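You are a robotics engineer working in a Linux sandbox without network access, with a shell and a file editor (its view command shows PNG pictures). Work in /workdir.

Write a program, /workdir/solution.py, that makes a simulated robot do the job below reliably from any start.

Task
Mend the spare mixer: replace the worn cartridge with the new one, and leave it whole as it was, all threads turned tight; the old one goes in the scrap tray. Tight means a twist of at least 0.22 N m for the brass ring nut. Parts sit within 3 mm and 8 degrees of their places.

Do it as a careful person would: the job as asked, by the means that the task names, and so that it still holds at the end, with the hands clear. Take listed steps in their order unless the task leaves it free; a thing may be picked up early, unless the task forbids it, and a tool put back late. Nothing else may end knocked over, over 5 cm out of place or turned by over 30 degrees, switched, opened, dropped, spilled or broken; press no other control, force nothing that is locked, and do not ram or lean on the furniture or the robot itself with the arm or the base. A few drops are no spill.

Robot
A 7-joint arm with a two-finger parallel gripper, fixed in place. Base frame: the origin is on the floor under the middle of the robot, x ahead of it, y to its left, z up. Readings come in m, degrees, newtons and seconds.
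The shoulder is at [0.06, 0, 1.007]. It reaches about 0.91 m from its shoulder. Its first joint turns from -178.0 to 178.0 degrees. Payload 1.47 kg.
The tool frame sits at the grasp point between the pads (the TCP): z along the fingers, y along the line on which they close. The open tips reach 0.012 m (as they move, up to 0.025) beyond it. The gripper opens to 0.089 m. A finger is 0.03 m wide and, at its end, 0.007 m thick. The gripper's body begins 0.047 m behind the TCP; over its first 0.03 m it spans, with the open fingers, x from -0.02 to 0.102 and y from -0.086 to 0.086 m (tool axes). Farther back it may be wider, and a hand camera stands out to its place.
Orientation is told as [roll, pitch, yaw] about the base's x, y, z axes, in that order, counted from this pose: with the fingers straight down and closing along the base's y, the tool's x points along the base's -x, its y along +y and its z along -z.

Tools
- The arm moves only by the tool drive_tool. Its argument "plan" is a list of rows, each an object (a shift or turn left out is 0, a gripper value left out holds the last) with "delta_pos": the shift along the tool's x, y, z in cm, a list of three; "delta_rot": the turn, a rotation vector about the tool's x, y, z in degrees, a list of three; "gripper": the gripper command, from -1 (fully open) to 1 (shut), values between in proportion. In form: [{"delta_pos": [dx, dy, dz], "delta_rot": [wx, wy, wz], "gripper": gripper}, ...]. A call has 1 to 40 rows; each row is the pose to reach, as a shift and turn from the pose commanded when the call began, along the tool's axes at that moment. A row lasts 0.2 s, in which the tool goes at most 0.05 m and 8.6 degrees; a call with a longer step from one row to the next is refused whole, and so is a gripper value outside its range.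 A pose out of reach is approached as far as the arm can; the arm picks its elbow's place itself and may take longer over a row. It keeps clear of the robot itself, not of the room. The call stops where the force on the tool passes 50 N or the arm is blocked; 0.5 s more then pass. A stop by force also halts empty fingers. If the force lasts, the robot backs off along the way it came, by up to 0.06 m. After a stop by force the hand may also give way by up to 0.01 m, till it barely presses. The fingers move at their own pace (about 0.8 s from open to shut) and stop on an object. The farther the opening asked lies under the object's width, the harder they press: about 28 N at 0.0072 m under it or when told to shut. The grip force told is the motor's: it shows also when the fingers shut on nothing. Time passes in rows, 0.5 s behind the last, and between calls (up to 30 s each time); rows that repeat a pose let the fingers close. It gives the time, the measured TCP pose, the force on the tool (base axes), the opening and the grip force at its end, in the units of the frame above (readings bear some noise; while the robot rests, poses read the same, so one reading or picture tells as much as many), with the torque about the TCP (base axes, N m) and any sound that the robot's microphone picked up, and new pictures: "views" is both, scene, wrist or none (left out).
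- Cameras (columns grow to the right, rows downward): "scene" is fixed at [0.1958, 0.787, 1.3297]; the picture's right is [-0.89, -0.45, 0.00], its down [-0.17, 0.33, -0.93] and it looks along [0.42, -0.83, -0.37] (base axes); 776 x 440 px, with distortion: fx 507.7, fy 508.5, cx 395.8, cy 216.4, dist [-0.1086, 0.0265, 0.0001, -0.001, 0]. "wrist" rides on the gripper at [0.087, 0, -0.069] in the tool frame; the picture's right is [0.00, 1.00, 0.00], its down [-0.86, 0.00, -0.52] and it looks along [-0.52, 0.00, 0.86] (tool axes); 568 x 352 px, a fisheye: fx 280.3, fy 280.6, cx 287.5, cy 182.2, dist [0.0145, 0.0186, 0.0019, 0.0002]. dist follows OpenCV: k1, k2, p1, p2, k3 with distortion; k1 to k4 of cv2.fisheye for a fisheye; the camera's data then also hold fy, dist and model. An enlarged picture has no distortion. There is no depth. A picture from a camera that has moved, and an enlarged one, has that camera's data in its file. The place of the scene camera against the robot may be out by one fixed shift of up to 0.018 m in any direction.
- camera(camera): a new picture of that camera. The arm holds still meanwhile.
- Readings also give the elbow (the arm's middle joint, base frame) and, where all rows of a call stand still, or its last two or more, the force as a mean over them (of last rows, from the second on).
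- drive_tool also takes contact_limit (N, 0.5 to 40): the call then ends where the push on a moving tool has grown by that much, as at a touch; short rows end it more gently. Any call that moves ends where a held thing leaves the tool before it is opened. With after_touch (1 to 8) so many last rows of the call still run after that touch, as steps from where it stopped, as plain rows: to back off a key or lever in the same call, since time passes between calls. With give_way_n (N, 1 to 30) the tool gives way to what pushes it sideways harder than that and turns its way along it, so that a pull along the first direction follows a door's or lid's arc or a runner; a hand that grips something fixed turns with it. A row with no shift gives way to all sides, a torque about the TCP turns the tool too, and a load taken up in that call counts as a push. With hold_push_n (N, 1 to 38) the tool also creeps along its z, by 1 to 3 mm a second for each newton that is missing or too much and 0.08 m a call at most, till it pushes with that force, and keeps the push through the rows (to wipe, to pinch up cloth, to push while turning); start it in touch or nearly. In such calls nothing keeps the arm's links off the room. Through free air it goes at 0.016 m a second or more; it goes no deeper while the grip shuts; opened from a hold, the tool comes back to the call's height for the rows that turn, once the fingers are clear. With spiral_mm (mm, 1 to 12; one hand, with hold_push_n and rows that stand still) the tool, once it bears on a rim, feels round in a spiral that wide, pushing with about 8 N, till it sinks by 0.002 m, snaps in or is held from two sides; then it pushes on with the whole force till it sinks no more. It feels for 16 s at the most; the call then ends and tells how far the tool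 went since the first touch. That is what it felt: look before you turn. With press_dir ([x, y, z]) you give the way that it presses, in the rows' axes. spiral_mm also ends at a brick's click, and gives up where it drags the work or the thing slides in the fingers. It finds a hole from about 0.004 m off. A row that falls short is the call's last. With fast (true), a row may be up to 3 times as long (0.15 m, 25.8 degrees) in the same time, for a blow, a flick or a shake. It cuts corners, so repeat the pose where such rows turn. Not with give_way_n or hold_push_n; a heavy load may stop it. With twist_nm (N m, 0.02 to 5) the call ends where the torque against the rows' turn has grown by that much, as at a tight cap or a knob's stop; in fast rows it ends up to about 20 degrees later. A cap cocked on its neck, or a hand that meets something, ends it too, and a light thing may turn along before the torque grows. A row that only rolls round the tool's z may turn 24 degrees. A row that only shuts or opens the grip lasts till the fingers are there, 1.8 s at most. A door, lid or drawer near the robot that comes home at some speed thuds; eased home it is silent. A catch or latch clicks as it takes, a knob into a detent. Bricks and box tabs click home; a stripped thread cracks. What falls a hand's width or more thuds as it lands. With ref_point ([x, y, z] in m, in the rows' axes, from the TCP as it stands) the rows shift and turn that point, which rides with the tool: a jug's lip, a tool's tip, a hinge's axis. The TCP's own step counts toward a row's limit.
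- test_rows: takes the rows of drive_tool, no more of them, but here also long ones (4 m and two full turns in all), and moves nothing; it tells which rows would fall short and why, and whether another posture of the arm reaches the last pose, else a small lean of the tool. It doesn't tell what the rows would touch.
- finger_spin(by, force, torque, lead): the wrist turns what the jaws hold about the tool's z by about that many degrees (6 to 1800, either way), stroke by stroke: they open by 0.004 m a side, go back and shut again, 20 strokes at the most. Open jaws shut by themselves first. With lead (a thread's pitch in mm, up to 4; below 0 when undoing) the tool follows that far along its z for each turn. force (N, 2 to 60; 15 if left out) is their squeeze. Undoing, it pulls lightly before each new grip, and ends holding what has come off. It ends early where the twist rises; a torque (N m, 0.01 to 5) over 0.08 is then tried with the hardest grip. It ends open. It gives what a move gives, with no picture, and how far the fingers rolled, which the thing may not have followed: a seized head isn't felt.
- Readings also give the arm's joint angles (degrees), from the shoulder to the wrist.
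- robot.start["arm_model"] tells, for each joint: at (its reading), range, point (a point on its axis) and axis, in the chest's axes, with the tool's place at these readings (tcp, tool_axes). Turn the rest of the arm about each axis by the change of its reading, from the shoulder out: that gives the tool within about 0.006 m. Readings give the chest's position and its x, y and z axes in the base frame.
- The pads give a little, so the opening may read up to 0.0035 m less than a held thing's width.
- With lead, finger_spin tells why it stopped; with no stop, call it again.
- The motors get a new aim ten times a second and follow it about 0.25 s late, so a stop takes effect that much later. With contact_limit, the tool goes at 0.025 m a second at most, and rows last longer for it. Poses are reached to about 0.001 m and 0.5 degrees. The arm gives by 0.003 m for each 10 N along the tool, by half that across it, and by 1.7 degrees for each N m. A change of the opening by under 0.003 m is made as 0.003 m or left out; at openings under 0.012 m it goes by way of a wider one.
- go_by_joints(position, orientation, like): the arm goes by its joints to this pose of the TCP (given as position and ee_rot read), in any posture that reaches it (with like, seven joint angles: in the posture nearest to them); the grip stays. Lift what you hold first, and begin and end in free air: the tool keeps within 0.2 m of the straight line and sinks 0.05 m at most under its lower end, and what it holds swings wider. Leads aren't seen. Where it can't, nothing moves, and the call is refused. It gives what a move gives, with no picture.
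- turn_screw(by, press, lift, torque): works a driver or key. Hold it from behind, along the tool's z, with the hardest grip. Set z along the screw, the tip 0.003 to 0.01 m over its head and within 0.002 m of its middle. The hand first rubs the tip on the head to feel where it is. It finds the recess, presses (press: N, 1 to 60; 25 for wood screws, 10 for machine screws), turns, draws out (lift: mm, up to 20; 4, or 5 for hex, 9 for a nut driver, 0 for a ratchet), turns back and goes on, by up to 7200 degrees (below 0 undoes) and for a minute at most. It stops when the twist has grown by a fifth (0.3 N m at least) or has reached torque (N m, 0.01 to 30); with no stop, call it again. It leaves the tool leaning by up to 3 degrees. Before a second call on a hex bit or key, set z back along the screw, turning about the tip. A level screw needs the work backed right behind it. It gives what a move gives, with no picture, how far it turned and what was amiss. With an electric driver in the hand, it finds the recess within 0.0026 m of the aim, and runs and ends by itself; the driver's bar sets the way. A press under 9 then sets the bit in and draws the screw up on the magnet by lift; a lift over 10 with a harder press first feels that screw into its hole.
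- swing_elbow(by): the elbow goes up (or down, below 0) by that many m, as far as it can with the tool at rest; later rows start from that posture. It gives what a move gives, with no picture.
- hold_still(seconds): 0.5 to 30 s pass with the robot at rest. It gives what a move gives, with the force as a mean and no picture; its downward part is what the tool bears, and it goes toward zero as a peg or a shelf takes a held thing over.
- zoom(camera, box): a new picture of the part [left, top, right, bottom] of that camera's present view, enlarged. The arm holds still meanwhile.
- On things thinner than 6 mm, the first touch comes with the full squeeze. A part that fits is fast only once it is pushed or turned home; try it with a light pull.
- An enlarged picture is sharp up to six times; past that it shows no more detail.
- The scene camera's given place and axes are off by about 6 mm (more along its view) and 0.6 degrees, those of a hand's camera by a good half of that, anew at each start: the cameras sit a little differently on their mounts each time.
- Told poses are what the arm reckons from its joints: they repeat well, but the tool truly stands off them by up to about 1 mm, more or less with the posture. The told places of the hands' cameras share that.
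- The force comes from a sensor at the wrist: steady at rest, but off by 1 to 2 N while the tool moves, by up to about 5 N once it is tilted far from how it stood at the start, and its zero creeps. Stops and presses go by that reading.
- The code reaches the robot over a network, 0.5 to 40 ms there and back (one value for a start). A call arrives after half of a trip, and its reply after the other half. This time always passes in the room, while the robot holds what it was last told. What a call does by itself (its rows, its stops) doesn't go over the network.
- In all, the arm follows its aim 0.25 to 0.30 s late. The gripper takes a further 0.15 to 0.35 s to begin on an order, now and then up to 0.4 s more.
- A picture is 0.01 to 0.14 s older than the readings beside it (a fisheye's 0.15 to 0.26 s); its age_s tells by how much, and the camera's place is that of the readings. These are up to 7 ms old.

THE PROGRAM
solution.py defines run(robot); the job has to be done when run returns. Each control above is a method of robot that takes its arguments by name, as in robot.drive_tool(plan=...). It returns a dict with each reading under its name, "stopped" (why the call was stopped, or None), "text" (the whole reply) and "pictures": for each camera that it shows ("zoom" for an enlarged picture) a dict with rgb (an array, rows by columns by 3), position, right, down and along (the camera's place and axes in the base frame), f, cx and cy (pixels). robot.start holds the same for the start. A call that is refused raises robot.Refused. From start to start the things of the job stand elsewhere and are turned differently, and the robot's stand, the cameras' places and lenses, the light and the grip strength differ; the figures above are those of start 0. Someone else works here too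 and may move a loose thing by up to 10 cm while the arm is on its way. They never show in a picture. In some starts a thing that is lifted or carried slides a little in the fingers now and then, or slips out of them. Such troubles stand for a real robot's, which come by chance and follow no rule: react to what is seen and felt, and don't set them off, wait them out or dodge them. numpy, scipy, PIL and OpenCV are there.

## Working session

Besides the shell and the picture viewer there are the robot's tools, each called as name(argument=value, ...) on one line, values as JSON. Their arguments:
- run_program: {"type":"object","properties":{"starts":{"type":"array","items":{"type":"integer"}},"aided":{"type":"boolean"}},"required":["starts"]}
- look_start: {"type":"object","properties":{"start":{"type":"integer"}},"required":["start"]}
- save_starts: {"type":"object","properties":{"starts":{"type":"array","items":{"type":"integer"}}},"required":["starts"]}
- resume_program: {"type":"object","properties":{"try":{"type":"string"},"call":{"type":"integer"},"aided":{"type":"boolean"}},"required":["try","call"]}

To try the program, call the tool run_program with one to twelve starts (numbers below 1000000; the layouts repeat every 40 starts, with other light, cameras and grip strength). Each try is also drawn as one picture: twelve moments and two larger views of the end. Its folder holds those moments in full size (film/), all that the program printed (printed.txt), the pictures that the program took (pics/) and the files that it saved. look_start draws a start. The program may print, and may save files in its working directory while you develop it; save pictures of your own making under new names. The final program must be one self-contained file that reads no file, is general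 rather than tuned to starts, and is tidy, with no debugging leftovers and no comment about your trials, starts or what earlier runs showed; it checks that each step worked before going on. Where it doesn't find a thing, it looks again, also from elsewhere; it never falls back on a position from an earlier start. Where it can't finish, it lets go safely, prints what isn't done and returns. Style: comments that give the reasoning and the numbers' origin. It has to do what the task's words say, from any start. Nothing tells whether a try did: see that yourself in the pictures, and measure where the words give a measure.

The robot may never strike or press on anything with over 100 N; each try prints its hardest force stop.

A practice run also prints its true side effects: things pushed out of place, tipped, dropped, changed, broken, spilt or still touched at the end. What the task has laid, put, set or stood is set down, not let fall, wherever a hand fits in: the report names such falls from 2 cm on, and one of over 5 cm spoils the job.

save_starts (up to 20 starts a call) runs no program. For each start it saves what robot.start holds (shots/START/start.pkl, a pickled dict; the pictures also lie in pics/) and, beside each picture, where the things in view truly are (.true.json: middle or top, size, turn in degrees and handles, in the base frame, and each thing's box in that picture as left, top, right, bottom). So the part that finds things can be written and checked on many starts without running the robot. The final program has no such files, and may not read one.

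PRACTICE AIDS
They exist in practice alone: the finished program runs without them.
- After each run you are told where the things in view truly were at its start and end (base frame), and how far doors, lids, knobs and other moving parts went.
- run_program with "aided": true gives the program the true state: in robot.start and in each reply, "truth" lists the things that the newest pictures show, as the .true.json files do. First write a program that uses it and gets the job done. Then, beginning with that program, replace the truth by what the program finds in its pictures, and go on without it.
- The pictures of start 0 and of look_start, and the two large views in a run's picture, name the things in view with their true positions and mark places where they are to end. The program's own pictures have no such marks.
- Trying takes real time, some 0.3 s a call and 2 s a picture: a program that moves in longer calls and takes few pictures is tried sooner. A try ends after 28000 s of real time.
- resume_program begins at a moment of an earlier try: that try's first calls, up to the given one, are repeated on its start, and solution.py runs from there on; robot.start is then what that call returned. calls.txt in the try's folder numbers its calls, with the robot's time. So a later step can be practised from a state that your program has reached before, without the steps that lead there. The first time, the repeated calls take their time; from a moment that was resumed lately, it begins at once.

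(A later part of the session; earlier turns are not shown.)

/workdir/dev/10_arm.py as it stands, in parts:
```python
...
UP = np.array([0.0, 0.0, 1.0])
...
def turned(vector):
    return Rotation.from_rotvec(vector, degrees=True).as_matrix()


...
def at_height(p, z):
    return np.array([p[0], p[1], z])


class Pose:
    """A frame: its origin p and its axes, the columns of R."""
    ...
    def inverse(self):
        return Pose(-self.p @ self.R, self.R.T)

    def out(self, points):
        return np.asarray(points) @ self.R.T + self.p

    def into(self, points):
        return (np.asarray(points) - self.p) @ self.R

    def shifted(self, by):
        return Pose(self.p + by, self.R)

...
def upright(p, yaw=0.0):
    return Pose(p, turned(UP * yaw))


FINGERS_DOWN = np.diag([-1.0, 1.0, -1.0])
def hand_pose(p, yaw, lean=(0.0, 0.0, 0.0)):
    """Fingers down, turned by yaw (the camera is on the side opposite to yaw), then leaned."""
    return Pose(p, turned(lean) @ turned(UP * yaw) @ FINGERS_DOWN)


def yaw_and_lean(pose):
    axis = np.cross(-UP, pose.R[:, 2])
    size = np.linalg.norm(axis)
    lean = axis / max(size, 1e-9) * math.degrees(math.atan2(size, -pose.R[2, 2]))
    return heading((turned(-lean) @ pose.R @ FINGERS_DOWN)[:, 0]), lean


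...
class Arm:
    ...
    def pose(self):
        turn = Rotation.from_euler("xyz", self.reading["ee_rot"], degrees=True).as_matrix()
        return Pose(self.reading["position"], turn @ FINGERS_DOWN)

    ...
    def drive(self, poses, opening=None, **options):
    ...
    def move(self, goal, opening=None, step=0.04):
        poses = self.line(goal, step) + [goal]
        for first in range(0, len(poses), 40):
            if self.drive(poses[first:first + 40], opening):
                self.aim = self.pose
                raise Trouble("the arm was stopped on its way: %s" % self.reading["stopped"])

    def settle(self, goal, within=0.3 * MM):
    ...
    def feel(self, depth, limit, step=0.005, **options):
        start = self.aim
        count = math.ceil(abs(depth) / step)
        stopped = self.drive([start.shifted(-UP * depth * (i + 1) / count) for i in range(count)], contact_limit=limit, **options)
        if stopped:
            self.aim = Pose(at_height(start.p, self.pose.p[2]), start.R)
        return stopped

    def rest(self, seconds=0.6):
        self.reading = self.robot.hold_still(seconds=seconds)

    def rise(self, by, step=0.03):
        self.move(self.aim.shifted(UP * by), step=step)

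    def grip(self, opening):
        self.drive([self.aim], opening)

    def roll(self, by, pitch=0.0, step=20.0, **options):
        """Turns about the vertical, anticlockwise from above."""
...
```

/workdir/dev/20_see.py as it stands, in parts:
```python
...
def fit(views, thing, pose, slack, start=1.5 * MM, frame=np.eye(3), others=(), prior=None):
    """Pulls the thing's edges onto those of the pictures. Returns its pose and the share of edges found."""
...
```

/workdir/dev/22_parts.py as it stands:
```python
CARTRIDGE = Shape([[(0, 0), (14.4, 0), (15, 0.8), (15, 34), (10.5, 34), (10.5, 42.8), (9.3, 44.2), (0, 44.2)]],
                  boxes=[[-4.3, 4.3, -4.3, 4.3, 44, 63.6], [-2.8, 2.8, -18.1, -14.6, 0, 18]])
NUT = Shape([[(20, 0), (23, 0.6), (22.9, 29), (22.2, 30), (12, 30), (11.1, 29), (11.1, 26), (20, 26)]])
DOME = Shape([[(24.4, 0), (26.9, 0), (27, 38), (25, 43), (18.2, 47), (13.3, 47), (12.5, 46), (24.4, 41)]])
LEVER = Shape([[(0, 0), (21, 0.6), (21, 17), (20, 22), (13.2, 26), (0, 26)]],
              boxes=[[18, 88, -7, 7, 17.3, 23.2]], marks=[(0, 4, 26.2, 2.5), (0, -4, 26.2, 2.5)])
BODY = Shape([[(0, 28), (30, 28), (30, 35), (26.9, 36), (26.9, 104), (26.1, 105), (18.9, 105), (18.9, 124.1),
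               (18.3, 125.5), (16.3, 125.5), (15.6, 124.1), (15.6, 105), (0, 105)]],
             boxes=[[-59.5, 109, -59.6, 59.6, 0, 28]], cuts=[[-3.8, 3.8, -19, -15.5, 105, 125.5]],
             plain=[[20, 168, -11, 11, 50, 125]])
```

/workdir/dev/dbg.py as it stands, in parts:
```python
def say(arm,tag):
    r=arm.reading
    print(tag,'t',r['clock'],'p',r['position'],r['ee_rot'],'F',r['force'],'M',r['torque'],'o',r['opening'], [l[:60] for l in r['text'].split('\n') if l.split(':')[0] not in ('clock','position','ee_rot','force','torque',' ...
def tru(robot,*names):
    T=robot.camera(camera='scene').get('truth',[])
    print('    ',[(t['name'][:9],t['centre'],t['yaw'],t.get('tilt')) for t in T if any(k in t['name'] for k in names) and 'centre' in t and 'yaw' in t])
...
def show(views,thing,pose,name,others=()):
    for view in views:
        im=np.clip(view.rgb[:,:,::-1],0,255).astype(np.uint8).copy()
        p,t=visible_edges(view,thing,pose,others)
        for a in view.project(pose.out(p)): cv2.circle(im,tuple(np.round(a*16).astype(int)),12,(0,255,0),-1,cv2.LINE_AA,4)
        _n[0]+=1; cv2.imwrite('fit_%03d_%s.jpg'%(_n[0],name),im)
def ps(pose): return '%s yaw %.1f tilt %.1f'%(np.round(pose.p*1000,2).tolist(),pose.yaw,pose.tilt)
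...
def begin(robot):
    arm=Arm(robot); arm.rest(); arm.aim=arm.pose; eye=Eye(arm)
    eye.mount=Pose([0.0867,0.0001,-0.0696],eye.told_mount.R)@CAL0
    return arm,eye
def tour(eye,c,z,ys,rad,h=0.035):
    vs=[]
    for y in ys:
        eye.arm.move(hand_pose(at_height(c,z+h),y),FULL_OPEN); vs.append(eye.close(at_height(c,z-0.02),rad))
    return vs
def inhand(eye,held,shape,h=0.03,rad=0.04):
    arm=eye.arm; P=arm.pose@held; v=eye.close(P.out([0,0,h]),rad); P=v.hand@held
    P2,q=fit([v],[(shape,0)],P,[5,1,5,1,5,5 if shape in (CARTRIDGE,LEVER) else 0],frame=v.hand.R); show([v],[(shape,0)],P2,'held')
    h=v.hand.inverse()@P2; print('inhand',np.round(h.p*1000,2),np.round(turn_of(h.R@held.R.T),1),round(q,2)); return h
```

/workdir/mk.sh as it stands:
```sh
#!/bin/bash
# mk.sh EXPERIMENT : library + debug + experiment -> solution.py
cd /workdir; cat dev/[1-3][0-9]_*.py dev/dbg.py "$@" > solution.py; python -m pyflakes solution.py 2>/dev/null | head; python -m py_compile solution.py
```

View /workdir/tmp/g.jpg

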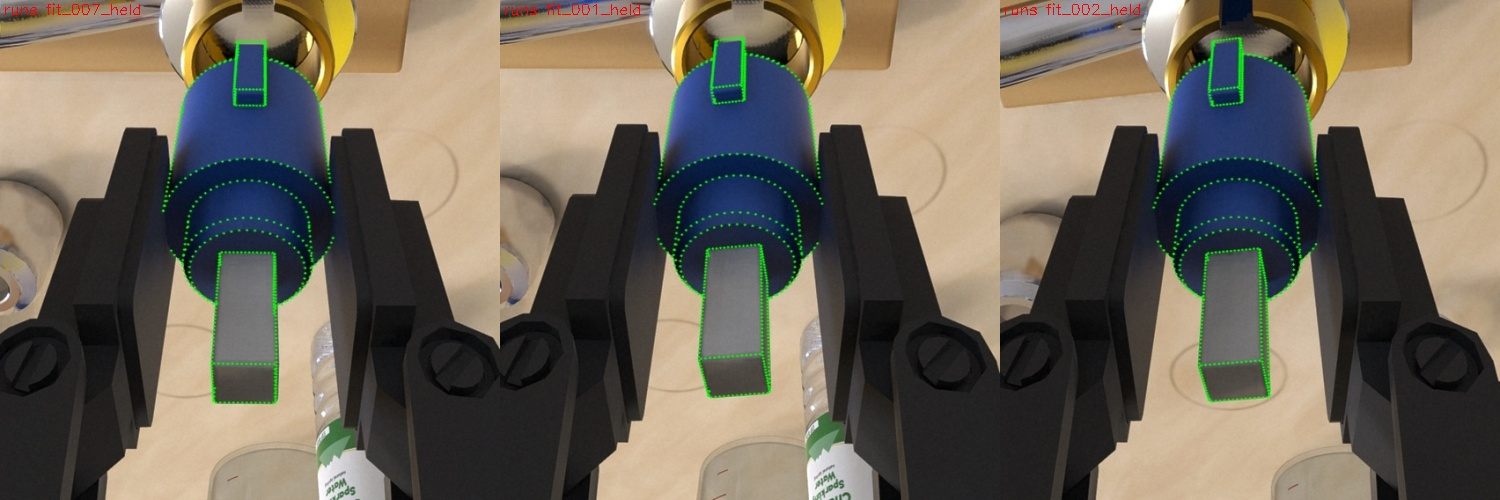

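```bash
cd /workdir; tail -1 runs/019_start0/calls.txt; cat > dev/e13.py <<'EOF'
def run(robot):
    arm,eye=begin(robot)
    body=upright([0.67098+0.00135,0.09378+0.00042,0.865],-144.8)
    held=Pose([0.001,0,0.048],FINGERS_DOWN@turned(UP*-82))
    held=inhand(eye,held,CARTRIDGE)
    def at(dx,dy,z,dyaw=0):
        P=upright(body.out([dx/1000,dy/1000,z/1000]),body.yaw+dyaw)@held.inverse(); return hand_pose(P.p,yaw_and_lean(P)[0])
    for dx,dy,dyaw,opt in [(1.5,0,0,dict(hold_push_n=5)),(-1.5,0,0,dict(hold_push_n=5,give_way_n=1)),(0,2.2,0,dict(hold_push_n=6,spiral_mm=3)),(-2,-1,3,dict(hold_push_n=6,spiral_mm=3))]:
        r=arm.settle(at(dx,dy,130,dyaw)); st=arm.feel(0.03,3)
        P=arm.pose@held; print((dx,dy,dyaw),r,'->',np.round(body.into(P.p)*1000,1),arm.reading['force'],st and st[:30],arm.opening)
        t=arm.reading['clock']
        arm.drive([arm.aim]*10,**opt); P=arm.pose@held; print('   ',opt,np.round(body.into(P.p)*1000,1),round(arm.reading['clock']-t,1)); say(arm,'    '); print(arm.reading['text'][-300:])
        arm.aim=arm.pose; arm.move(arm.aim.shifted(UP*(0.865+0.134-P.p[2])),step=0.01); arm.move(at(0,0,134))
        held=inhand(eye,held,CARTRIDGE)
    arm.settle(at(0,0,130)); arm.feel(0.03,3);P=arm.pose@held; print(np.round(body.into(P.p)*1000,1))
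    arm.grip(0.05); arm.rise(0.06)
EOF
./mk.sh dev/e13.py
```

```text
281 433.9 s zoom
```

resume_program(try="019_start0", call=281)

```text
start 0: the program ran to its end; ended at 499 s after 52 calls; force stops 0; side effects: none; picture: runs/020_start0/film.png
truly, at the start (base frame, m): spare mixer middle [0.628, 0.064, 0.928], turned -145.0 degrees; new cartridge middle [0.543, 0.258, 0.897], turned 66.0 degrees; chrome dome middle [0.672, 0.095, 0.994], turned -145.0 degrees; mixer lever middle [0.644, 0.076, 1.032], turned -145.0 degrees; mixer scrap top [0.639, 0.318, 0.869], turned -32.0 degrees
truly, at the end (base frame, m): spare mixer middle [0.628, 0.064, 0.928], turned -145.0 degrees; new cartridge middle [0.671, 0.097, 1.002], turned -144.0 degrees; brass ring nut middle [0.66, -0.219, 0.88], turned -123.0 degrees; chrome dome middle [0.661, -0.119, 0.889], turned -145.0 degrees; mixer lever middle [0.554, -0.258, 0.878], turned -145.0 degrees; worn cartridge middle [0.649, 0.239, 0.897], turned -145.0 degrees; mixer scrap top [0.639, 0.318, 0.869], turned -32.0 degrees; scrap tray middle [0.639, 0.318, 0.876], turned -32.0 degrees; water bottle middle [0.88, -0.09, 0.971], turned -90.0 degrees; milk pan lid middle [0.87, 0.326, 0.957], turned -90.0 degrees; milk pan middle [0.87, 0.26, 0.904], turned -90.0 degrees; kettle switch middle [0.978, 0.182, 0.903], turned to 0.0 degrees (shut 0.0, open 14.0); kettle lid middle [1.076, 0.234, 1.08], turned to -0.0 degrees (shut 0.0, open 82.0); kettle middle [1.075, 0.206, 0.979], turned -90.0 degrees
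truly, parts that move: kettle switch turns from 0 (shut) to 14 (open) degrees: 0 at the start, 0 to 0 on the way, 0 at the end; kettle lid turns from 0 (shut) to 82 (open) degrees: -0 at the start, -0 to -0 on the way, -0 at the end
tool's z of: [290.0, -80.0]
chest position: [0.0, 0.0, 1.0069]
chest axes: [[1.0, 0.0, 0.0], [0.0, 1.0, 0.0], [0.0, 0.0, 1.0]]
inhand [ 1.37  0.07 47.74] [ 0.  -0.1  0. ] 0.66
(-1.5, 0, 0) (4, array([ 0.2, -0.2, -0.6])) -> [ -1.1  -1.1 123.9] [0.2, -0.6, 0.2] stopped in row 4: the force on 0.0297
    {'hold_push_n': 5, 'give_way_n': 1} [ -0.2  -0.9 105.5] 2.5
     t 457.3 p [0.6728, 0.0941, 1.0182] [-0.5, -0.2, -62.8] F [-0.4, -0.8, 1.2] M [0.04, -0.08, 0.01] o 0.0297 ['mean force: [-0.08, -1.01, 0.41]']
[0.04, -0.08, 0.01]
opening: 0.0297
grasp_force: 28.0
joint angles: [-1.5, 32.0, 16.1, 65.6, -8.8, 83.9, -103.9]
elbow: [0.2582, 0.0101, 1.229]
joints allow a turn about the tool's z of: [290.0, -80.0]
chest position: [0.0, 0.0, 1.0069]
chest axes: [[1.0, 0.0, 0.0], [0.0, 1.0, 0.0], [0.0, 0.0, 1.0]]
inhand [ 1.32  0.07 47.72] [-0.  -0.1 -0. ] 0.66
(0, 2.2, 0) (4, array([-0.3,  0.4, -0.2])) -> [ -0.2   1.3 124.6] [0.0, 0.4, 0.1] stopped in row 3: the force on 0.0297
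    {'hold_push_n': 6, 'spiral_mm': 3} [ 2.000e-01 -1.000e-01  1.055e+02] 3.6
     t 473.3 p [0.6727, 0.0929, 1.0182] [0.0, 0.1, -62.9] F [-0.1, 0.2, 0.4] M [0.11, 0.0, 0.01] o 0.0297 ['mean force: [-1.23, 0.72, 2.44]', 'the tool went since the first touch: [-0.0006, 0.0003, -0.01', 'stopped in row 10: it sank and bears again, or is held from ']
's z of: [290.0, -80.0]
the tool went since the first touch: [-0.0006, 0.0003, -0.0182]
chest position: [0.0, 0.0, 1.0069]
chest axes: [[1.0, 0.0, 0.0], [0.0, 1.0, 0.0], [0.0, 0.0, 1.0]]
stopped in row 10: it sank and bears again, or is held from two sides; the commanded pose is now the measured one
inhand [ 1.36  0.1  47.7 ] [-0.  0. -0.] 0.65
(-2, -1, 3) (0, array([-0.3, -0. ,  0.1])) -> [ -2.  -2. 125.] [0.2, -0.3, 0.2] stopped in row 3: the force on 0.0297
    {'hold_push_n': 6, 'spiral_mm': 3} [ -0.3  -0.8 105.3] 4.7
     t 485.0 p [0.6725, 0.0946, 1.018] [-0.2, -1.0, -60.0] F [0.2, -0.4, 0.5] M [-0.01, 0.06, 0.01] o 0.0297 ['mean force: [-0.49, -0.86, 3.17]', 'the tool went since the first touch: [-0.0009, -0.0013, -0.0', 'stopped in row 10: it sank and bears again, or is held from ']
s z of: [300.0, -70.0]
the tool went since the first touch: [-0.0009, -0.0013, -0.0196]
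chest position: [0.0, 0.0, 1.0069]
chest axes: [[1.0, 0.0, 0.0], [0.0, 1.0, 0.0], [0.0, 0.0, 1.0]]
stopped in row 10: it sank and bears again, or is held from two sides; the commanded pose is now the measured one
inhand [ 1.28  0.08 47.71] [ 0.  -0.1 -0. ] 0.66
[  0.4  -0.9 105.7]
```

```bash
cd /workdir; tail -1 runs/020_start0/calls.txt; cat > dev/e14.py <<'EOF'
def run(robot):
    arm,eye=begin(robot)
    body=upright([0.67098+0.00135,0.09378+0.00042,0.865],-144.8)
    vs=tour(eye,body.p,1.034,(-60,-145),0.04,0.03); th=[(BODY,0),(CARTRIDGE,0.105)]
    body,q=fit(vs,th,body,[3,3,2,0,0,3]); print('body',ps(body),q); show(vs,th,body,'body')
    nut=upright([0.660,-0.22,0.865])
    arm.move(hand_pose(at_height(body.p,1.09),-145)); arm.move(hand_pose(at_height(nut.p,1.09),-145))
    vs=tour(eye,nut.p,0.895,(-120,-180),0.04,0.045)
    nut,q=fit(vs,[(NUT,0)],nut,[3,3,2,0,0,0]); print('nut',ps(nut),q); show(vs,[(NUT,0)],nut,'nut')
    arm.move(hand_pose(at_height(nut.p,0.94),-180),0.062)
    print(arm.settle(hand_pose(at_height(nut.p,0.900),-180))); arm.grip(0); arm.rest(); say(arm,'grip')
    held=arm.pose.inverse()@nut
    held=inhand(eye,held,NUT,0.02)
    arm.move(hand_pose(at_height(nut.p,1.08),-180)); say(arm,'up')
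    arm.move(hand_pose(at_height(body.p,1.08),-60)); say(arm,'over')
    held=inhand(eye,held,NUT,0.02)
    P=Pose(body.out([0,0,0.175]),arm.pose.R@held.R)@held.inverse()
    print(arm.settle(hand_pose(P.p,-60)))
    st=arm.feel(0.075,3); P=arm.pose@held; print(np.round(body.into(P.p)*1000,1)); say(arm,'down')
EOF
./mk.sh dev/e14.py
```

```text
333 499.5 s drive_tool
```

resume_program(try="020_start0", call=333)

```text
start 0: the program ran to its end; ended at 545 s after 35 calls; force stops 0; side effects: mixer nut is still touched; picture: runs/021_start0/film.png
truly, at the start (base frame, m): spare mixer middle [0.628, 0.064, 0.928], turned -145.0 degrees; new cartridge middle [0.543, 0.258, 0.897], turned 66.0 degrees; chrome dome middle [0.672, 0.095, 0.994], turned -145.0 degrees; mixer lever middle [0.644, 0.076, 1.032], turned -145.0 degrees; mixer scrap top [0.639, 0.318, 0.869], turned -32.0 degrees
truly, at the end (base frame, m): spare mixer middle [0.628, 0.064, 0.928], turned -145.0 degrees; new cartridge middle [0.671, 0.097, 1.002], turned -144.0 degrees; brass ring nut middle [0.672, 0.095, 0.997], turned -3.0 degrees; chrome dome middle [0.661, -0.119, 0.889], turned -145.0 degrees; mixer lever middle [0.554, -0.258, 0.878], turned -145.0 degrees; worn cartridge middle [0.649, 0.239, 0.897], turned -145.0 degrees; mixer scrap top [0.639, 0.318, 0.869], turned -32.0 degrees; scrap tray middle [0.639, 0.318, 0.876], turned -32.0 degrees; water bottle cap middle [0.88, -0.09, 1.075], turned -90.0 degrees; water bottle middle [0.88, -0.09, 0.971], turned -90.0 degrees; milk pan lid middle [0.87, 0.326, 0.957], turned -90.0 degrees; milk pan middle [0.87, 0.26, 0.904], turned -90.0 degrees; kettle switch middle [0.978, 0.182, 0.903], turned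 to 0.0 degrees (shut 0.0, open 14.0); kettle middle [1.075, 0.206, 0.979], turned -90.0 degrees; kettle lid middle [1.076, 0.234, 1.08], turned to -0.0 degrees (shut 0.0, open 82.0); measuring jug middle [0.93, -0.26, 0.937], turned -90.0 degrees
truly, parts that move: kettle switch turns from 0 (shut) to 14 (open) degrees: 0 at the start, 0 to 0 on the way, 0 at the end; kettle lid turns from 0 (shut) to 82 (open) degrees: -0 at the start, -0 to -0 on the way, -0 at the end; dishwasher program dial turns from 0 (shut) to 240 (open) degrees: 0 at the start, 0 to 0 on the way, 0 at the end
body [672.05, 94.29, 864.56] yaw -144.8 tilt 0.0 0.5653569269842749
nut [659.95, -220.08, 865.17] yaw 0.0 tilt 0.0 0.6772862711848717
(2, array([-0.1, -0.2, -0.2]))
grip t 527.5 p [0.6597, -0.2209, 0.9007] [-0.2, 0.3, -179.9] F [0.1, -0.4, -0.1] M [0.11, 0.02, 0.01] o 0.046 ['mean force: [0.08, -0.27, -0.1]']
inhand [-0.68  0.29 35.36] [ 0. -0.  0.] 0.8
up t 530.7 p [0.6589, -0.2204, 1.0799] [-0.2, 0.3, -179.9] F [0.2, -0.4, -0.7] M [0.08, 0.03, 0.01] o 0.046 []
over t 534.4 p [0.672, 0.0936, 1.0806] [0.3, 0.1, -60.3] F [0.0, -0.3, -0.9] M [0.05, 0.0, 0.01] o 0.046 []
inhand [-0.8   0.28 35.45] [-0.1 -0.1 -0. ] 0.81
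(3, array([ 0.3, -0. ,  0. ]))
[ -0.3   0.2 117.8]
down t 545.2 p [0.6717, 0.0947, 1.0178] [0.2, 0.1, -60.4] F [0.1, -0.3, 0.1] M [0.08, 0.02, 0.01] o 0.046 ['stopped in row 13: the force on the tool changed by as much ']
```

```bash
cd /workdir; tail -1 runs/021_start0/calls.txt; cat > dev/e15.py <<'EOF'
def run(robot):
    arm,eye=begin(robot)
    axis=np.array([0.6718,0.0945,0]); z=1.0178
    def rep(t):
        r=arm.reading; print(t,'z %.1f'%(r['position'][2]*1000),np.round((arm.pose.p-axis)[:2]*1000,1),'yaw %.0f'%arm.pose.yaw,r['force'],r['torque'],r['opening'],(r['stopped'] or '')[:70],r.get('heard',''))
    total=0
    for k in range(7):
        if k: 
            arm.grip(0.058); arm.move(hand_pose(at_height(axis,1.012),-50)); arm.settle(hand_pose(at_height(axis,1.012),-50)); arm.grip(0)
            rep('regrip')
        for j in range(3):
            done,st=arm.roll(-80,pitch=0.0015,twist_nm=0.15); total+=done; rep('%d'%total)
            if st: break
        if st: break
    for t in (0.1,0.1,0.1):
        done,st=arm.roll(-20,pitch=0.0015,step=2,twist_nm=t); total+=done; rep('%d'%total)
    arm.rest(1); rep('rest')
    tru(robot,'mixer','nut')
EOF
./mk.sh dev/e15.py
```

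```text
368 545.2 s drive_tool
```

resume_program(try="021_start0", call=368, aided=true)

```text
start 0: the program ran to its end; ended at 631 s after 51 calls; force stops 0; side effects: mixer nut is still touched; picture: runs/022_start0/film.png
truly, at the start (base frame, m): spare mixer middle [0.628, 0.064, 0.928], turned -145.0 degrees; new cartridge middle [0.543, 0.258, 0.897], turned 66.0 degrees; chrome dome middle [0.672, 0.095, 0.994], turned -145.0 degrees; mixer lever middle [0.644, 0.076, 1.032], turned -145.0 degrees; mixer scrap top [0.639, 0.318, 0.869], turned -32.0 degrees
truly, at the end (base frame, m): spare mixer middle [0.628, 0.064, 0.928], turned -145.0 degrees; new cartridge middle [0.671, 0.097, 1.002], turned -144.0 degrees; brass ring nut middle [0.672, 0.095, 0.993], turned -10.0 degrees; chrome dome middle [0.661, -0.119, 0.889], turned -145.0 degrees; mixer lever middle [0.554, -0.258, 0.878], turned -145.0 degrees; worn cartridge middle [0.649, 0.239, 0.897], turned -145.0 degrees; mixer scrap top [0.639, 0.318, 0.869], turned -32.0 degrees; scrap tray middle [0.639, 0.318, 0.876], turned -32.0 degrees; water bottle middle [0.88, -0.09, 0.971], turned -90.0 degrees; water bottle cap middle [0.88, -0.09, 1.075], turned -90.0 degrees; milk pan lid middle [0.87, 0.326, 0.957], turned -90.0 degrees; milk pan middle [0.87, 0.26, 0.904], turned -90.0 degrees; kettle switch middle [0.978, 0.182, 0.903], turned to 0.0 degrees (shut 0.0, open 14.0); kettle middle [1.075, 0.206, 0.979], turned -90.0 degrees; kettle lid middle [1.076, 0.234, 1.08], turned to -0.0 degrees (shut 0.0, open 82.0); measuring jug middle [0.93, -0.26, 0.937], turned -90.0 degrees
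truly, parts that move: kettle switch turns from 0 (shut) to 14 (open) degrees: 0 at the start, 0 to 0 on the way, 0 at the end; kettle lid turns from 0 (shut) to 82 (open) degrees: -0 at the start, -0 to -0 on the way, -0 at the end; dishwasher program dial turns from 0 (shut) to 240 (open) degrees: 0 at the start, 0 to 0 on the way, 0 at the end
-80 z 1017.5 [0.3 0.2] yaw 40 [4.3, 0.1, -0.5] [0.05, 0.04, 0.03] 0.046  
-160 z 1017.4 [ 0.3 -0.4] yaw -40 [1.7, -1.5, -0.9] [0.02, 0.03, -0.03] 0.046  
-240 z 1017.1 [-0.2 -0.7] yaw -120 [2.2, -2.2, -0.4] [0.07, -0.02, 0.04] 0.046  
regrip z 1012.6 [ 0.1 -0.3] yaw 130 [0.3, 0.0, 2.1] [0.0, 0.04, 0.0] 0.046  
-320 z 1012.4 [-0.1 -0.3] yaw 50 [0.5, -0.3, 2.8] [0.04, 0.03, 0.03] 0.046  
-400 z 1012.1 [-0.1 -0.1] yaw -30 [0.6, 0.2, 2.8] [0.02, 0.04, 0.03] 0.046  
-480 z 1012.2 [ 0.2 -0.1] yaw -110 [1.0, -0.6, 2.3] [0.09, 0.06, 0.04] 0.046  
regrip z 1012.0 [-0.3  0.1] yaw 130 [0.4, -0.3, -0.2] [0.06, 0.05, 0.01] 0.0455  
-560 z 1011.8 [0.1 0.2] yaw 50 [0.2, -0.1, -0.2] [0.01, -0.02, -0.03] 0.0455  
-640 z 1011.3 [ 0.3 -0.3] yaw -30 [0.7, 0.3, -0.4] [-0.18, 0.17, -0.01] 0.0455  
-720 z 1011.0 [ 0.1 -0.5] yaw -110 [1.7, -0.1, -0.1] [0.1, -0.11, 0.0] 0.0455  
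regrip z 1012.8 [-0.1 -0.2] yaw 130 [2.1, 0.3, -0.4] [-0.05, 0.31, 0.01] 0.0451  
-800 z 1012.5 [ 0.1 -0.2] yaw 50 [2.0, 0.0, 1.5] [0.1, 0.26, 0.04] 0.0451  
-880 z 1012.1 [ 0.2 -0.3] yaw -30 [0.8, -0.1, 1.2] [0.16, -0.33, 0.04] 0.0451  
-960 z 1011.9 [ 0.2 -0.4] yaw -110 [-1.7, 0.0, 3.7] [-0.09, 0.05, 0.04] 0.0451  
regrip z 1012.4 [-0.1  0. ] yaw 130 [-1.4, -0.8, 1.1] [0.03, 0.21, -0.03] 0.046  
-1040 z 1012.1 [0.4 0. ] yaw 50 [1.2, 0.0, 0.0] [0.0, -0.24, -0.03] 0.046  
-1094 z 1012.1 [ 0.4 -0.4] yaw -5 [-0.7, 0.0, 0.1] [0.09, 0.02, -0.06] 0.0455 stopped in row 4: the torque grew by the amount asked; the commanded p 
-1095 z 1012.1 [ 0.4 -0.4] yaw -5 [0.0, -0.6, -0.1] [0.23, 0.03, -0.11] 0.0455 stopped in row 2: the torque grew by the amount asked; the commanded p 
-1096 z 1012.1 [ 0.4 -0.4] yaw -6 [-0.3, 0.1, -0.1] [0.24, 0.06, -0.02] 0.0455 stopped in row 2: the torque grew by the amount asked; the commanded p 
-1096 z 1012.0 [ 0.4 -0.4] yaw -7 [-0.1, 0.1, 0.0] [0.04, 0.11, 0.02] 0.0455 stopped in row 2: the torque grew by the amount asked; the commanded p 
rest z 1012.0 [ 0.4 -0.4] yaw -7 [0.1, 0.2, -0.4] [-0.16, -0.02, 0.11] 0.0455  
     [('spare mix', [0.628, 0.064, 0.928], -145.0, 0), ('brass rin', [0.672, 0.095, 0.993], -10.0, 0), ('mixer lev', [0.554, -0.258, 0.878], -145.0, 0)]
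```

```bash
cd /workdir; tail -2 runs/022_start0/calls.txt; cat > dev/e16.py <<'EOF'
def run(robot):
    arm,eye=begin(robot)
    def rep(t):
        r=arm.reading; print(t,'z %.1f'%(r['position'][2]*1000),'aim %.1f yaw %.1f'%(arm.aim.yaw,arm.pose.yaw),r['force'],r['torque'],r['opening'],(r['stopped'] or '')[:70],r.get('heard',''))
    for k in range(16):
        arm.roll(-1.0); rep('step'); 
        ts=[]
        for j in range(3): arm.rest(0.5); ts.append(arm.reading['torque'][2])
        T=robot.camera(camera='scene')['truth'] if k%3==2 else []
        print('     ',ts,[(t['name'][:5],t['yaw']) for t in T if 'nut' in t['name'] or 'spare' in t['name']])
    arm.grip(0.06); arm.rise(0.06)
    body=upright([0.67205,0.09429,0.8646],-144.8)
    vs=tour(eye,body.p,1.034,(-60,-145),0.06,0.03); th=[(BODY,0),(CARTRIDGE,0.105),(NUT,0.113)]
    body,q=fit(vs,th,body,[3,3,2,0,0,3]); print('body',ps(body),q); show(vs,th,body,'body')
EOF
./mk.sh dev/e16.py
```

```text
418 631.0 s hold_still
419 631.0 s camera
```

resume_program(try="022_start0", call=419, aided=true)

```text
start 0: the program ran to its end; ended at 704 s after 79 calls; force stops 0; side effects: none; picture: runs/023_start0/film.png
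truly, at the start (base frame, m): spare mixer middle [0.628, 0.064, 0.928], turned -145.0 degrees; new cartridge middle [0.543, 0.258, 0.897], turned 66.0 degrees; chrome dome middle [0.672, 0.095, 0.994], turned -145.0 degrees; mixer lever middle [0.644, 0.076, 1.032], turned -145.0 degrees; mixer scrap top [0.639, 0.318, 0.869], turned -32.0 degrees
truly, at the end (base frame, m): spare mixer middle [0.628, 0.064, 0.928], turned -145.0 degrees; new cartridge middle [0.671, 0.097, 1.002], turned -144.0 degrees; brass ring nut middle [0.672, 0.095, 0.993], turned -21.0 degrees; chrome dome middle [0.661, -0.119, 0.889], turned -145.0 degrees; mixer lever middle [0.554, -0.258, 0.878], turned -145.0 degrees; worn cartridge middle [0.649, 0.239, 0.897], turned -145.0 degrees; mixer scrap top [0.639, 0.318, 0.869], turned -32.0 degrees; water bottle cap middle [0.88, -0.09, 1.075], turned -90.0 degrees; scrap tray middle [0.639, 0.318, 0.876], turned -32.0 degrees; water bottle middle [0.88, -0.09, 0.971], turned -90.0 degrees; milk pan lid middle [0.87, 0.326, 0.957], turned -90.0 degrees; milk pan middle [0.87, 0.26, 0.904], turned -90.0 degrees; kettle switch middle [0.978, 0.182, 0.903], turned to 0.0 degrees (shut 0.0, open 14.0); kettle lid middle [1.076, 0.234, 1.08], turned to -0.0 degrees (shut 0.0, open 82.0); kettle middle [1.075, 0.206, 0.979], turned -90.0 degrees
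truly, parts that move: kettle switch turns from 0 (shut) to 14 (open) degrees: 0 at the start, 0 to 0 on the way, 0 at the end; kettle lid turns from 0 (shut) to 82 (open) degrees: -0 at the start, -0 to -0 on the way, -0 at the end
step z 1012.0 aim -7.7 yaw -7.4 [0.1, 0.0, -0.4] [0.04, 0.01, 0.18] 0.0455  
      [0.13, 0.13, -0.1] []
step z 1012.0 aim -8.7 yaw -8.5 [0.0, -0.1, -0.3] [-0.16, -0.01, 0.19] 0.0455  
      [0.07, 0.15, -0.08] []
step z 1012.0 aim -9.7 yaw -9.1 [0.3, -0.6, -0.3] [-0.06, 0.01, 0.19] 0.0455  
      [0.0, -0.04, 0.13] [('spare', -145.0), ('brass', -12.0)]
step z 1012.0 aim -10.7 yaw -10.2 [0.3, -0.3, -0.6] [-0.01, 0.01, 0.22] 0.0451  
      [0.08, 0.04, 0.08] []
step z 1012.0 aim -11.7 yaw -11.3 [-0.3, -0.4, 0.2] [-0.38, 0.01, 0.2] 0.0451  
      [0.08, -0.04, -0.07] []
step z 1012.0 aim -12.7 yaw -12.2 [-0.3, 0.4, 0.2] [-0.32, 0.06, 0.27] 0.0451  
      [-0.05, 0.2, -0.14] [('spare', -145.0), ('brass', -14.0)]
step z 1012.0 aim -13.7 yaw -13.2 [-0.8, -0.4, 0.3] [-0.35, -0.04, 0.18] 0.0451  
      [0.09, 0.17, -0.14] []
step z 1012.0 aim -14.7 yaw -14.1 [1.0, -0.9, 0.0] [0.51, -0.02, 0.2] 0.0451  
      [0.2, -0.02, -0.18] []
step z 1011.9 aim -15.7 yaw -15.1 [0.8, -1.1, -0.1] [0.51, -0.03, 0.25] 0.0451  
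      [0.31, 0.23, -0.04] [('spare', -145.0), ('brass', -16.0)]
step z 1011.9 aim -16.7 yaw -16.1 [0.2, 0.4, -0.2] [-0.33, 0.13, 0.35] 0.0451  
      [0.07, -0.1, -0.11] []
step z 1011.8 aim -17.7 yaw -17.0 [0.4, -1.1, -0.2] [0.54, -0.15, 0.24] 0.0451  
      [0.2, 0.13, 0.15] []
step z 1011.7 aim -18.7 yaw -17.9 [0.3, -0.5, -0.3] [0.42, -0.2, 0.31] 0.0451  
      [0.18, -0.08, -0.14] [('spare', -145.0), ('brass', -18.0)]
step z 1011.6 aim -19.7 yaw -18.8 [1.1, 0.2, -0.5] [0.05, -0.14, 0.48] 0.0451  
      [0.41, 0.18, -0.12] []
step z 1011.5 aim -20.7 yaw -19.8 [-1.2, -1.3, 0.9] [-0.08, 0.13, 0.42] 0.0451  
      [0.17, 0.24, 0.33] []
step z 1011.4 aim -21.7 yaw -20.8 [-1.4, -1.5, -0.4] [0.44, -0.22, 0.25] 0.0451  
      [0.03, 0.13, 0.26] [('spare', -145.0), ('brass', -20.0)]
step z 1011.6 aim -22.7 yaw -21.8 [-2.2, -1.7, 0.6] [0.1, 0.12, 0.34] 0.0451  
      [0.33, 0.09, 0.22] []
body [672.06, 94.3, 864.76] yaw -144.9 tilt 0.0 0.6539209511592325
```

```bash
cd /workdir; cat runs/023_start0/printed.txt
```

```text
step z 1012.0 aim -7.7 yaw -7.4 [0.1, 0.0, -0.4] [0.04, 0.01, 0.18] 0.0455  
      [0.13, 0.13, -0.1] []
step z 1012.0 aim -8.7 yaw -8.5 [0.0, -0.1, -0.3] [-0.16, -0.01, 0.19] 0.0455  
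      [0.07, 0.15, -0.08] []
step z 1012.0 aim -9.7 yaw -9.1 [0.3, -0.6, -0.3] [-0.06, 0.01, 0.19] 0.0455  
      [0.0, -0.04, 0.13] [('spare', -145.0), ('brass', -12.0)]
step z 1012.0 aim -10.7 yaw -10.2 [0.3, -0.3, -0.6] [-0.01, 0.01, 0.22] 0.0451  
      [0.08, 0.04, 0.08] []
step z 1012.0 aim -11.7 yaw -11.3 [-0.3, -0.4, 0.2] [-0.38, 0.01, 0.2] 0.0451  
      [0.08, -0.04, -0.07] []
step z 1012.0 aim -12.7 yaw -12.2 [-0.3, 0.4, 0.2] [-0.32, 0.06, 0.27] 0.0451  
      [-0.05, 0.2, -0.14] [('spare', -145.0), ('brass', -14.0)]
step z 1012.0 aim -13.7 yaw -13.2 [-0.8, -0.4, 0.3] [-0.35, -0.04, 0.18] 0.0451  
      [0.09, 0.17, -0.14] []
step z 1012.0 aim -14.7 yaw -14.1 [1.0, -0.9, 0.0] [0.51, -0.02, 0.2] 0.0451  
      [0.2, -0.02, -0.18] []
step z 1011.9 aim -15.7 yaw -15.1 [0.8, -1.1, -0.1] [0.51, -0.03, 0.25] 0.0451  
      [0.31, 0.23, -0.04] [('spare', -145.0), ('brass', -16.0)]
step z 1011.9 aim -16.7 yaw -16.1 [0.2, 0.4, -0.2] [-0.33, 0.13, 0.35] 0.0451  
      [0.07, -0.1, -0.11] []
step z 1011.8 aim -17.7 yaw -17.0 [0.4, -1.1, -0.2] [0.54, -0.15, 0.24] 0.0451  
      [0.2, 0.13, 0.15] []
step z 1011.7 aim -18.7 yaw -17.9 [0.3, -0.5, -0.3] [0.42, -0.2, 0.31] 0.0451  
      [0.18, -0.08, -0.14] [('spare', -145.0), ('brass', -18.0)]
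step z 1011.6 aim -19.7 yaw -18.8 [1.1, 0.2, -0.5] [0.05, -0.14, 0.48] 0.0451  
      [0.41, 0.18, -0.12] []
step z 1011.5 aim -20.7 yaw -19.8 [-1.2, -1.3, 0.9] [-0.08, 0.13, 0.42] 0.0451  
      [0.17, 0.24, 0.33] []
step z 1011.4 aim -21.7 yaw -20.8 [-1.4, -1.5, -0.4] [0.44, -0.22, 0.25] 0.0451  
      [0.03, 0.13, 0.26] [('spare', -145.0), ('brass', -20.0)]
step z 1011.6 aim -22.7 yaw -21.8 [-2.2, -1.7, 0.6] [0.1, 0.12, 0.34] 0.0451  
      [0.33, 0.09, 0.22] []
body [672.06, 94.3, 864.76] yaw -144.9 tilt 0.0 0.6539209511592325
```

```bash
cd /workdir; cat > dev/e16.py <<'EOF'
def run(robot):
    arm,eye=begin(robot)
    def rep(t):
        r=arm.reading; print(t,'z %.1f'%(r['position'][2]*1000),'aim %.1f yaw %.1f'%(arm.aim.yaw,arm.pose.yaw),r['force'],r['torque'],r['opening'],(r['stopped'] or '')[:70],r.get('heard',''),end=' ')
    for k in range(22):
        arm.roll(-4.0,step=1); rep('step'); 
        T=robot.camera(camera='scene')['truth']
        print([(t['name'][:5],t['yaw']) for t in T if 'nut' in t['name'] or 'spare' in t['name']])
EOF
./mk.sh dev/e16.py
```

```text
(no output)
```

resume_program(try="022_start0", call=419, aided=true)

```text
start 0: the program ran to its end; ended at 662 s after 46 calls; force stops 0; side effects: mixer nut is still touched; picture: runs/024_start0/film.png
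truly, at the start (base frame, m): spare mixer middle [0.628, 0.064, 0.928], turned -145.0 degrees; new cartridge middle [0.543, 0.258, 0.897], turned 66.0 degrees; chrome dome middle [0.672, 0.095, 0.994], turned -145.0 degrees; mixer lever middle [0.644, 0.076, 1.032], turned -145.0 degrees; mixer scrap top [0.639, 0.318, 0.869], turned -32.0 degrees
truly, at the end (base frame, m): spare mixer middle [0.627, 0.064, 0.928], turned -145.0 degrees; new cartridge middle [0.671, 0.097, 1.002], turned -144.0 degrees; brass ring nut middle [0.672, 0.095, 0.993], turned -27.0 degrees; chrome dome middle [0.661, -0.119, 0.889], turned -145.0 degrees; mixer lever middle [0.554, -0.258, 0.878], turned -145.0 degrees; worn cartridge middle [0.649, 0.239, 0.897], turned -145.0 degrees; mixer scrap top [0.639, 0.318, 0.869], turned -32.0 degrees; scrap tray middle [0.639, 0.318, 0.876], turned -32.0 degrees; water bottle middle [0.88, -0.09, 0.971], turned -90.0 degrees; water bottle cap middle [0.88, -0.09, 1.075], turned -90.0 degrees; milk pan lid middle [0.87, 0.326, 0.957], turned -90.0 degrees; milk pan middle [0.87, 0.26, 0.904], turned -90.0 degrees; kettle switch middle [0.978, 0.182, 0.903], turned to 0.0 degrees (shut 0.0, open 14.0); kettle middle [1.075, 0.206, 0.979], turned -90.0 degrees; kettle lid middle [1.076, 0.234, 1.08], turned to -0.0 degrees (shut 0.0, open 82.0); measuring jug middle [0.93, -0.26, 0.937], turned -90.0 degrees
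truly, parts that move: kettle switch turns from 0 (shut) to 14 (open) degrees: 0 at the start, 0 to 0 on the way, 0 at the end; kettle lid turns from 0 (shut) to 82 (open) degrees: -0 at the start, -0 to -0 on the way, -0 at the end
5.0), ('brass', -13.0)]
step z 1012.0 aim -14.7 yaw -14.3 [0.6, -0.1, -0.1] [0.23, 0.05, 0.34] 0.0451   [('spare', -145.0), ('brass', -16.0)]
step z 1012.0 aim -18.7 yaw -17.9 [0.2, -0.1, -0.1] [-0.04, 0.0, 0.5] 0.0451   [('spare', -145.0), ('brass', -19.0)]
step z 1012.0 aim -22.7 yaw -21.7 [0.2, -0.4, -0.1] [0.0, -0.07, 0.62] 0.0451   [('spare', -145.0), ('brass', -22.0)]
step z 1012.0 aim -26.7 yaw -25.2 [0.3, -0.8, -0.1] [0.08, -0.03, 0.78] 0.0451   [('spare', -145.0), ('brass', -24.0)]
step z 1012.0 aim -30.7 yaw -29.4 [-0.8, -0.8, 0.3] [0.01, 0.08, 0.58] 0.0455   [('spare', -145.0), ('brass', -25.0)]
step z 1011.9 aim -34.7 yaw -33.7 [-0.3, -0.4, -0.4] [0.01, -0.02, 0.51] 0.046   [('spare', -145.0), ('brass', -25.0)]
step z 1011.9 aim -38.7 yaw -37.8 [-0.1, 0.0, -0.2] [0.07, -0.06, 0.39] 0.046   [('spare', -145.0), ('brass', -25.0)]
step z 1011.9 aim -42.7 yaw -42.0 [0.1, -0.4, -0.2] [0.03, -0.02, 0.34] 0.0455   [('spare', -145.0), ('brass', -26.0)]
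step z 1011.9 aim -46.7 yaw -46.3 [1.6, -0.1, -0.5] [0.03, -0.07, 0.22] 0.0451   [('spare', -145.0), ('brass', -26.0)]
step z 1011.9 aim -50.7 yaw -49.6 [0.2, 0.1, 0.5] [-0.15, 0.44, 0.48] 0.0451   [('spare', -145.0), ('brass', -26.0)]
step z 1011.9 aim -54.7 yaw -53.5 [0.0, -0.6, 0.0] [0.05, -0.01, 0.65] 0.0455   [('spare', -145.0), ('brass', -26.0)]
step z 1011.9 aim -58.7 yaw -57.7 [0.2, -0.2, -0.3] [0.0, 0.0, 0.51] 0.046   [('spare', -145.0), ('brass', -26.0)]
step z 1011.8 aim -62.7 yaw -61.7 [0.6, -0.1, -0.1] [-0.03, 0.11, 0.41] 0.046   [('spare', -145.0), ('brass', -26.0)]
step z 1011.8 aim -66.7 yaw -66.2 [0.3, -0.5, 0.0] [0.05, 0.05, 0.33] 0.0455   [('spare', -145.0), ('brass', -26.0)]
step z 1011.8 aim -70.7 yaw -70.1 [2.1, 0.2, -0.5] [0.0, -0.12, 0.28] 0.0451   [('spare', -145.0), ('brass', -26.0)]
step z 1011.8 aim -74.7 yaw -73.0 [-1.3, 1.1, 0.4] [0.01, 0.27, 0.69] 0.0451   [('spare', -145.0), ('brass', -27.0)]
step z 1011.8 aim -78.7 yaw -77.7 [-0.5, -0.5, 0.0] [0.04, 0.04, 0.56] 0.0455   [('spare', -145.0), ('brass', -27.0)]
step z 1011.8 aim -82.7 yaw -82.0 [0.1, -0.4, -0.5] [0.08, -0.05, 0.47] 0.046   [('spare', -145.0), ('brass', -27.0)]
step z 1011.8 aim -86.7 yaw -86.1 [-0.3, 0.0, -0.5] [0.03, -0.15, 0.31] 0.046   [('spare', -145.0), ('brass', -27.0)]
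step z 1011.7 aim -90.7 yaw -90.2 [0.2, -0.1, -0.1] [0.03, -0.03, 0.24] 0.0455   [('spare', -145.0), ('brass', -27.0)]
step z 1011.8 aim -94.7 yaw -93.7 [-1.2, -0.5, 0.1] [0.03, -0.28, 0.43] 0.0451   [('spare', -145.0), ('brass', -27.0)]
```

```bash
cd /workdir; tail -1 runs/023_start0/calls.txt; cat > dev/e17.py <<'EOF'
def run(robot):
    arm,eye=begin(robot)
    body=upright([0.67206,0.0943,0.8648],-144.9)
    def rep(t,held):
        r=arm.reading; print(t,np.round(body.into((arm.pose@held).p)*1000,1),r['force'],r['torque'],r['opening'],(r['stopped'] or '')[:50],r.get('heard',''))
    for shape,name,P,top,gz,w,seat,g in ((DOME,'dome',upright([0.661,-0.119,0.865]),0.912,0.040,0.07,0.105,-180),(LEVER,'lever',upright([0.580,-0.24,0.865],-145),0.891,0.026,0.06,0.154,-145)):
        arm.move(hand_pose(at_height(body.p,1.09),-145)); arm.move(hand_pose(at_height(P.p,1.09),-145))
        vs=tour(eye,P.p,top,(g+60,g),0.05,0.045)
        P,q=fit(vs,[(shape,0)],P,[3,3,2,0,0,4 if shape is LEVER else 0]); print(name,ps(P),q); show(vs,[(shape,0)],P,name)
        arm.move(hand_pose(at_height(P.p,top+0.03),g),w)
        print(arm.settle(hand_pose(P.p+UP*gz,g))); arm.grip(0); arm.rest(); say(arm,'grip')
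        held=arm.pose.inverse()@P
        held=inhand(eye,held,shape,0.02,0.05)
        zc=0.865+0.175+gz
        arm.move(hand_pose(at_height(P.p,zc),g)); say(arm,'up')
        arm.move(hand_pose(at_height(body.p,zc),-145)); say(arm,'over')
        held=inhand(eye,held,shape,0.02,0.05)
        Q=Pose(body.out([0,0,0.175]),body.R if shape is LEVER else arm.pose.R@held.R)@held.inverse()
        print(arm.settle(hand_pose(Q.p,yaw_and_lean(Q)[0])))
        st=arm.feel(0.175-seat+0.002,3); rep('touch',held)
        for k in range(10):
            arm.drive([arm.aim.shifted(-UP*0.001)]*3); rep('push',held)
            if arm.reading['force'][2]>22: break
        tru(robot,'dome','lever')
        arm.aim=arm.pose; arm.drive([arm.aim]*2); rep('relax',held)
        arm.grip(w); arm.move(hand_pose(at_height(body.p,1.09),-145))
    tru(robot,'dome','lever','spare')
EOF
./mk.sh dev/e17.py
```

```text
498 704.3 s zoom
```

resume_program(try="023_start0", call=498, aided=true)

```text
start 0: the program crashed; ended at 781 s after 63 calls; force stops 0; side effects: none; picture: runs/025_start0/film.png
truly, at the start (base frame, m): spare mixer middle [0.628, 0.064, 0.928], turned -145.0 degrees; new cartridge middle [0.543, 0.258, 0.897], turned 66.0 degrees; chrome dome middle [0.672, 0.095, 0.994], turned -145.0 degrees; mixer lever middle [0.644, 0.076, 1.032], turned -145.0 degrees; mixer scrap top [0.639, 0.318, 0.869], turned -32.0 degrees
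truly, at the end (base frame, m): spare mixer middle [0.628, 0.064, 0.928], turned -145.0 degrees; new cartridge middle [0.671, 0.097, 1.002], turned -144.0 degrees; chrome dome middle [0.672, 0.095, 0.995], turned -110.0 degrees; mixer lever middle [0.623, -0.218, 0.878], turned -152.0 degrees; worn cartridge middle [0.649, 0.239, 0.897], turned -145.0 degrees; mixer scrap top [0.639, 0.318, 0.869], turned -32.0 degrees; dishwasher program dial middle [0.518, -0.34, 0.747], turned to 0.0 degrees (shut 0.0, open 240.0); water bottle cap middle [0.88, -0.09, 1.075], turned -90.0 degrees; water bottle middle [0.88, -0.09, 0.971], turned -90.0 degrees; measuring jug middle [0.93, -0.26, 0.937], turned -90.0 degrees; fork middle [0.865, -0.398, 0.876], turned -6.0 degrees
truly, parts that move: kettle switch turns from 0 (shut) to 14 (open) degrees: 0 at the start, 0 to 0 on the way, 0 at the end; kettle lid turns from 0 (shut) to 82 (open) degrees: -0 at the start, -0 to -0 on the way, -0 at the end; kitchen scale tare button slides from 0 (shut) to 2 (open) mm: -0 at the start, -0 to -0 on the way, -0 at the end; dishwasher program dial turns from 0 (shut) to 240 (open) degrees: 0 at the start, 0 to 0 on the way, 0 at the end
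rip t 726.2 p [0.6599, -0.1202, 0.9053] [-0.1, 0.2, 179.8] F [0.1, 0.0, -0.1] M [0.03, 0.02, 0.01] o 0.0539 ['mean force: [0.2, -0.1, -0.04]']
inhand [ 0.07  0.34 40.3 ] [-0.  0. -0.] 0.7
up t 729.2 p [0.6592, -0.1201, 1.08] [-0.1, 0.2, 179.8] F [-0.1, 0.0, -0.7] M [0.0, -0.03, 0.0] o 0.0539 []
over t 731.3 p [0.6721, 0.0941, 1.0797] [0.2, 0.0, -145.1] F [-0.2, -0.3, -0.5] M [0.05, -0.04, 0.0] o 0.0539 []
inhand [1.000e-02 3.700e-01 4.031e+01] [-0. -0.  0.] 0.7
(1, array([0.1, 0.2, 0.2]))
touch [  0.    0.6 106.5] [0.0, -0.5, 0.3] [0.06, -0.01, 0.01] 0.0539 stopped in row 15: the force on the tool changed b 
push [  0.    0.6 106.4] [0.1, -0.5, 1.8] [0.12, -0.01, 0.0] 0.0539  
push [-1.000e-01  6.000e-01  1.063e+02] [-0.2, -0.6, 3.3] [0.14, 0.03, 0.0] 0.0539  
push [-1.000e-01  6.000e-01  1.063e+02] [-0.8, -0.7, 4.6] [0.14, 0.03, 0.0] 0.0539  
push [ -0.2   0.5 106.3] [-1.3, -0.7, 5.8] [0.13, 0.05, 0.01] 0.0539  
push [ -0.2   0.5 106.3] [-1.6, -0.8, 7.0] [0.13, 0.07, 0.01] 0.0539  
push [ -0.2   0.5 106.2] [-2.1, -0.9, 8.4] [0.13, 0.08, 0.0] 0.0539  
push [ -0.3   0.6 106.2] [-2.3, -1.0, 9.6] [0.12, 0.14, 0.0] 0.0539  
push [ -0.3   0.7 106.2] [-2.7, -1.0, 10.8] [0.1, 0.13, 0.01] 0.0539  
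push [ -0.3   0.7 106.2] [-3.1, -1.1, 12.1] [0.12, 0.16, 0.01] 0.0539  
push [ -0.4   0.7 106.1] [-3.4, -1.2, 13.2] [0.12, 0.16, 0.01] 0.0539  
     [('chrome do', [0.672, 0.096, 0.995], -110.0, 0), ('mixer lev', [0.554, -0.258, 0.878], -145.0, 0)]
relax [ -0.4   0.7 106.1] [-3.3, -1.1, 13.2] [0.1, 0.17, 0.01] 0.0539  
lever [581.33, -239.64, 864.85] yaw -145.0 tilt 0.0 0.6982765608658443
(4, array([-0.3,  0.3, -0.3]))
grip t 778.5 p [0.5818, -0.2397, 0.8913] [-0.2, -0.4, -145.0] F [0.2, -0.2, 0.2] M [0.03, 0.02, 0.01] o 0.0416 ['mean force: [0.2, -0.18, 0.13]']
inhand [1.000e-02 3.200e-01 2.605e+01] [-0.1  0.4 -0.2] 0.68
Traceback (most recent call last):
  File "solution.py", line 498, in run
    arm.move(hand_pose(at_height(P.p,zc),g)); say(arm,'up')
    ~~~~~~~~^^^^^^^^^^^^^^^^^^^^^^^^^^^^^^^^
  File "solution.py", line 146, in move
    raise Trouble("the arm was stopped on its way: %s" % self.reading["stopped"])
<run_path>.Trouble: the arm was stopped on its way: stopped in row 6: the held thing left the tool; the commanded pose is now the measured one
```

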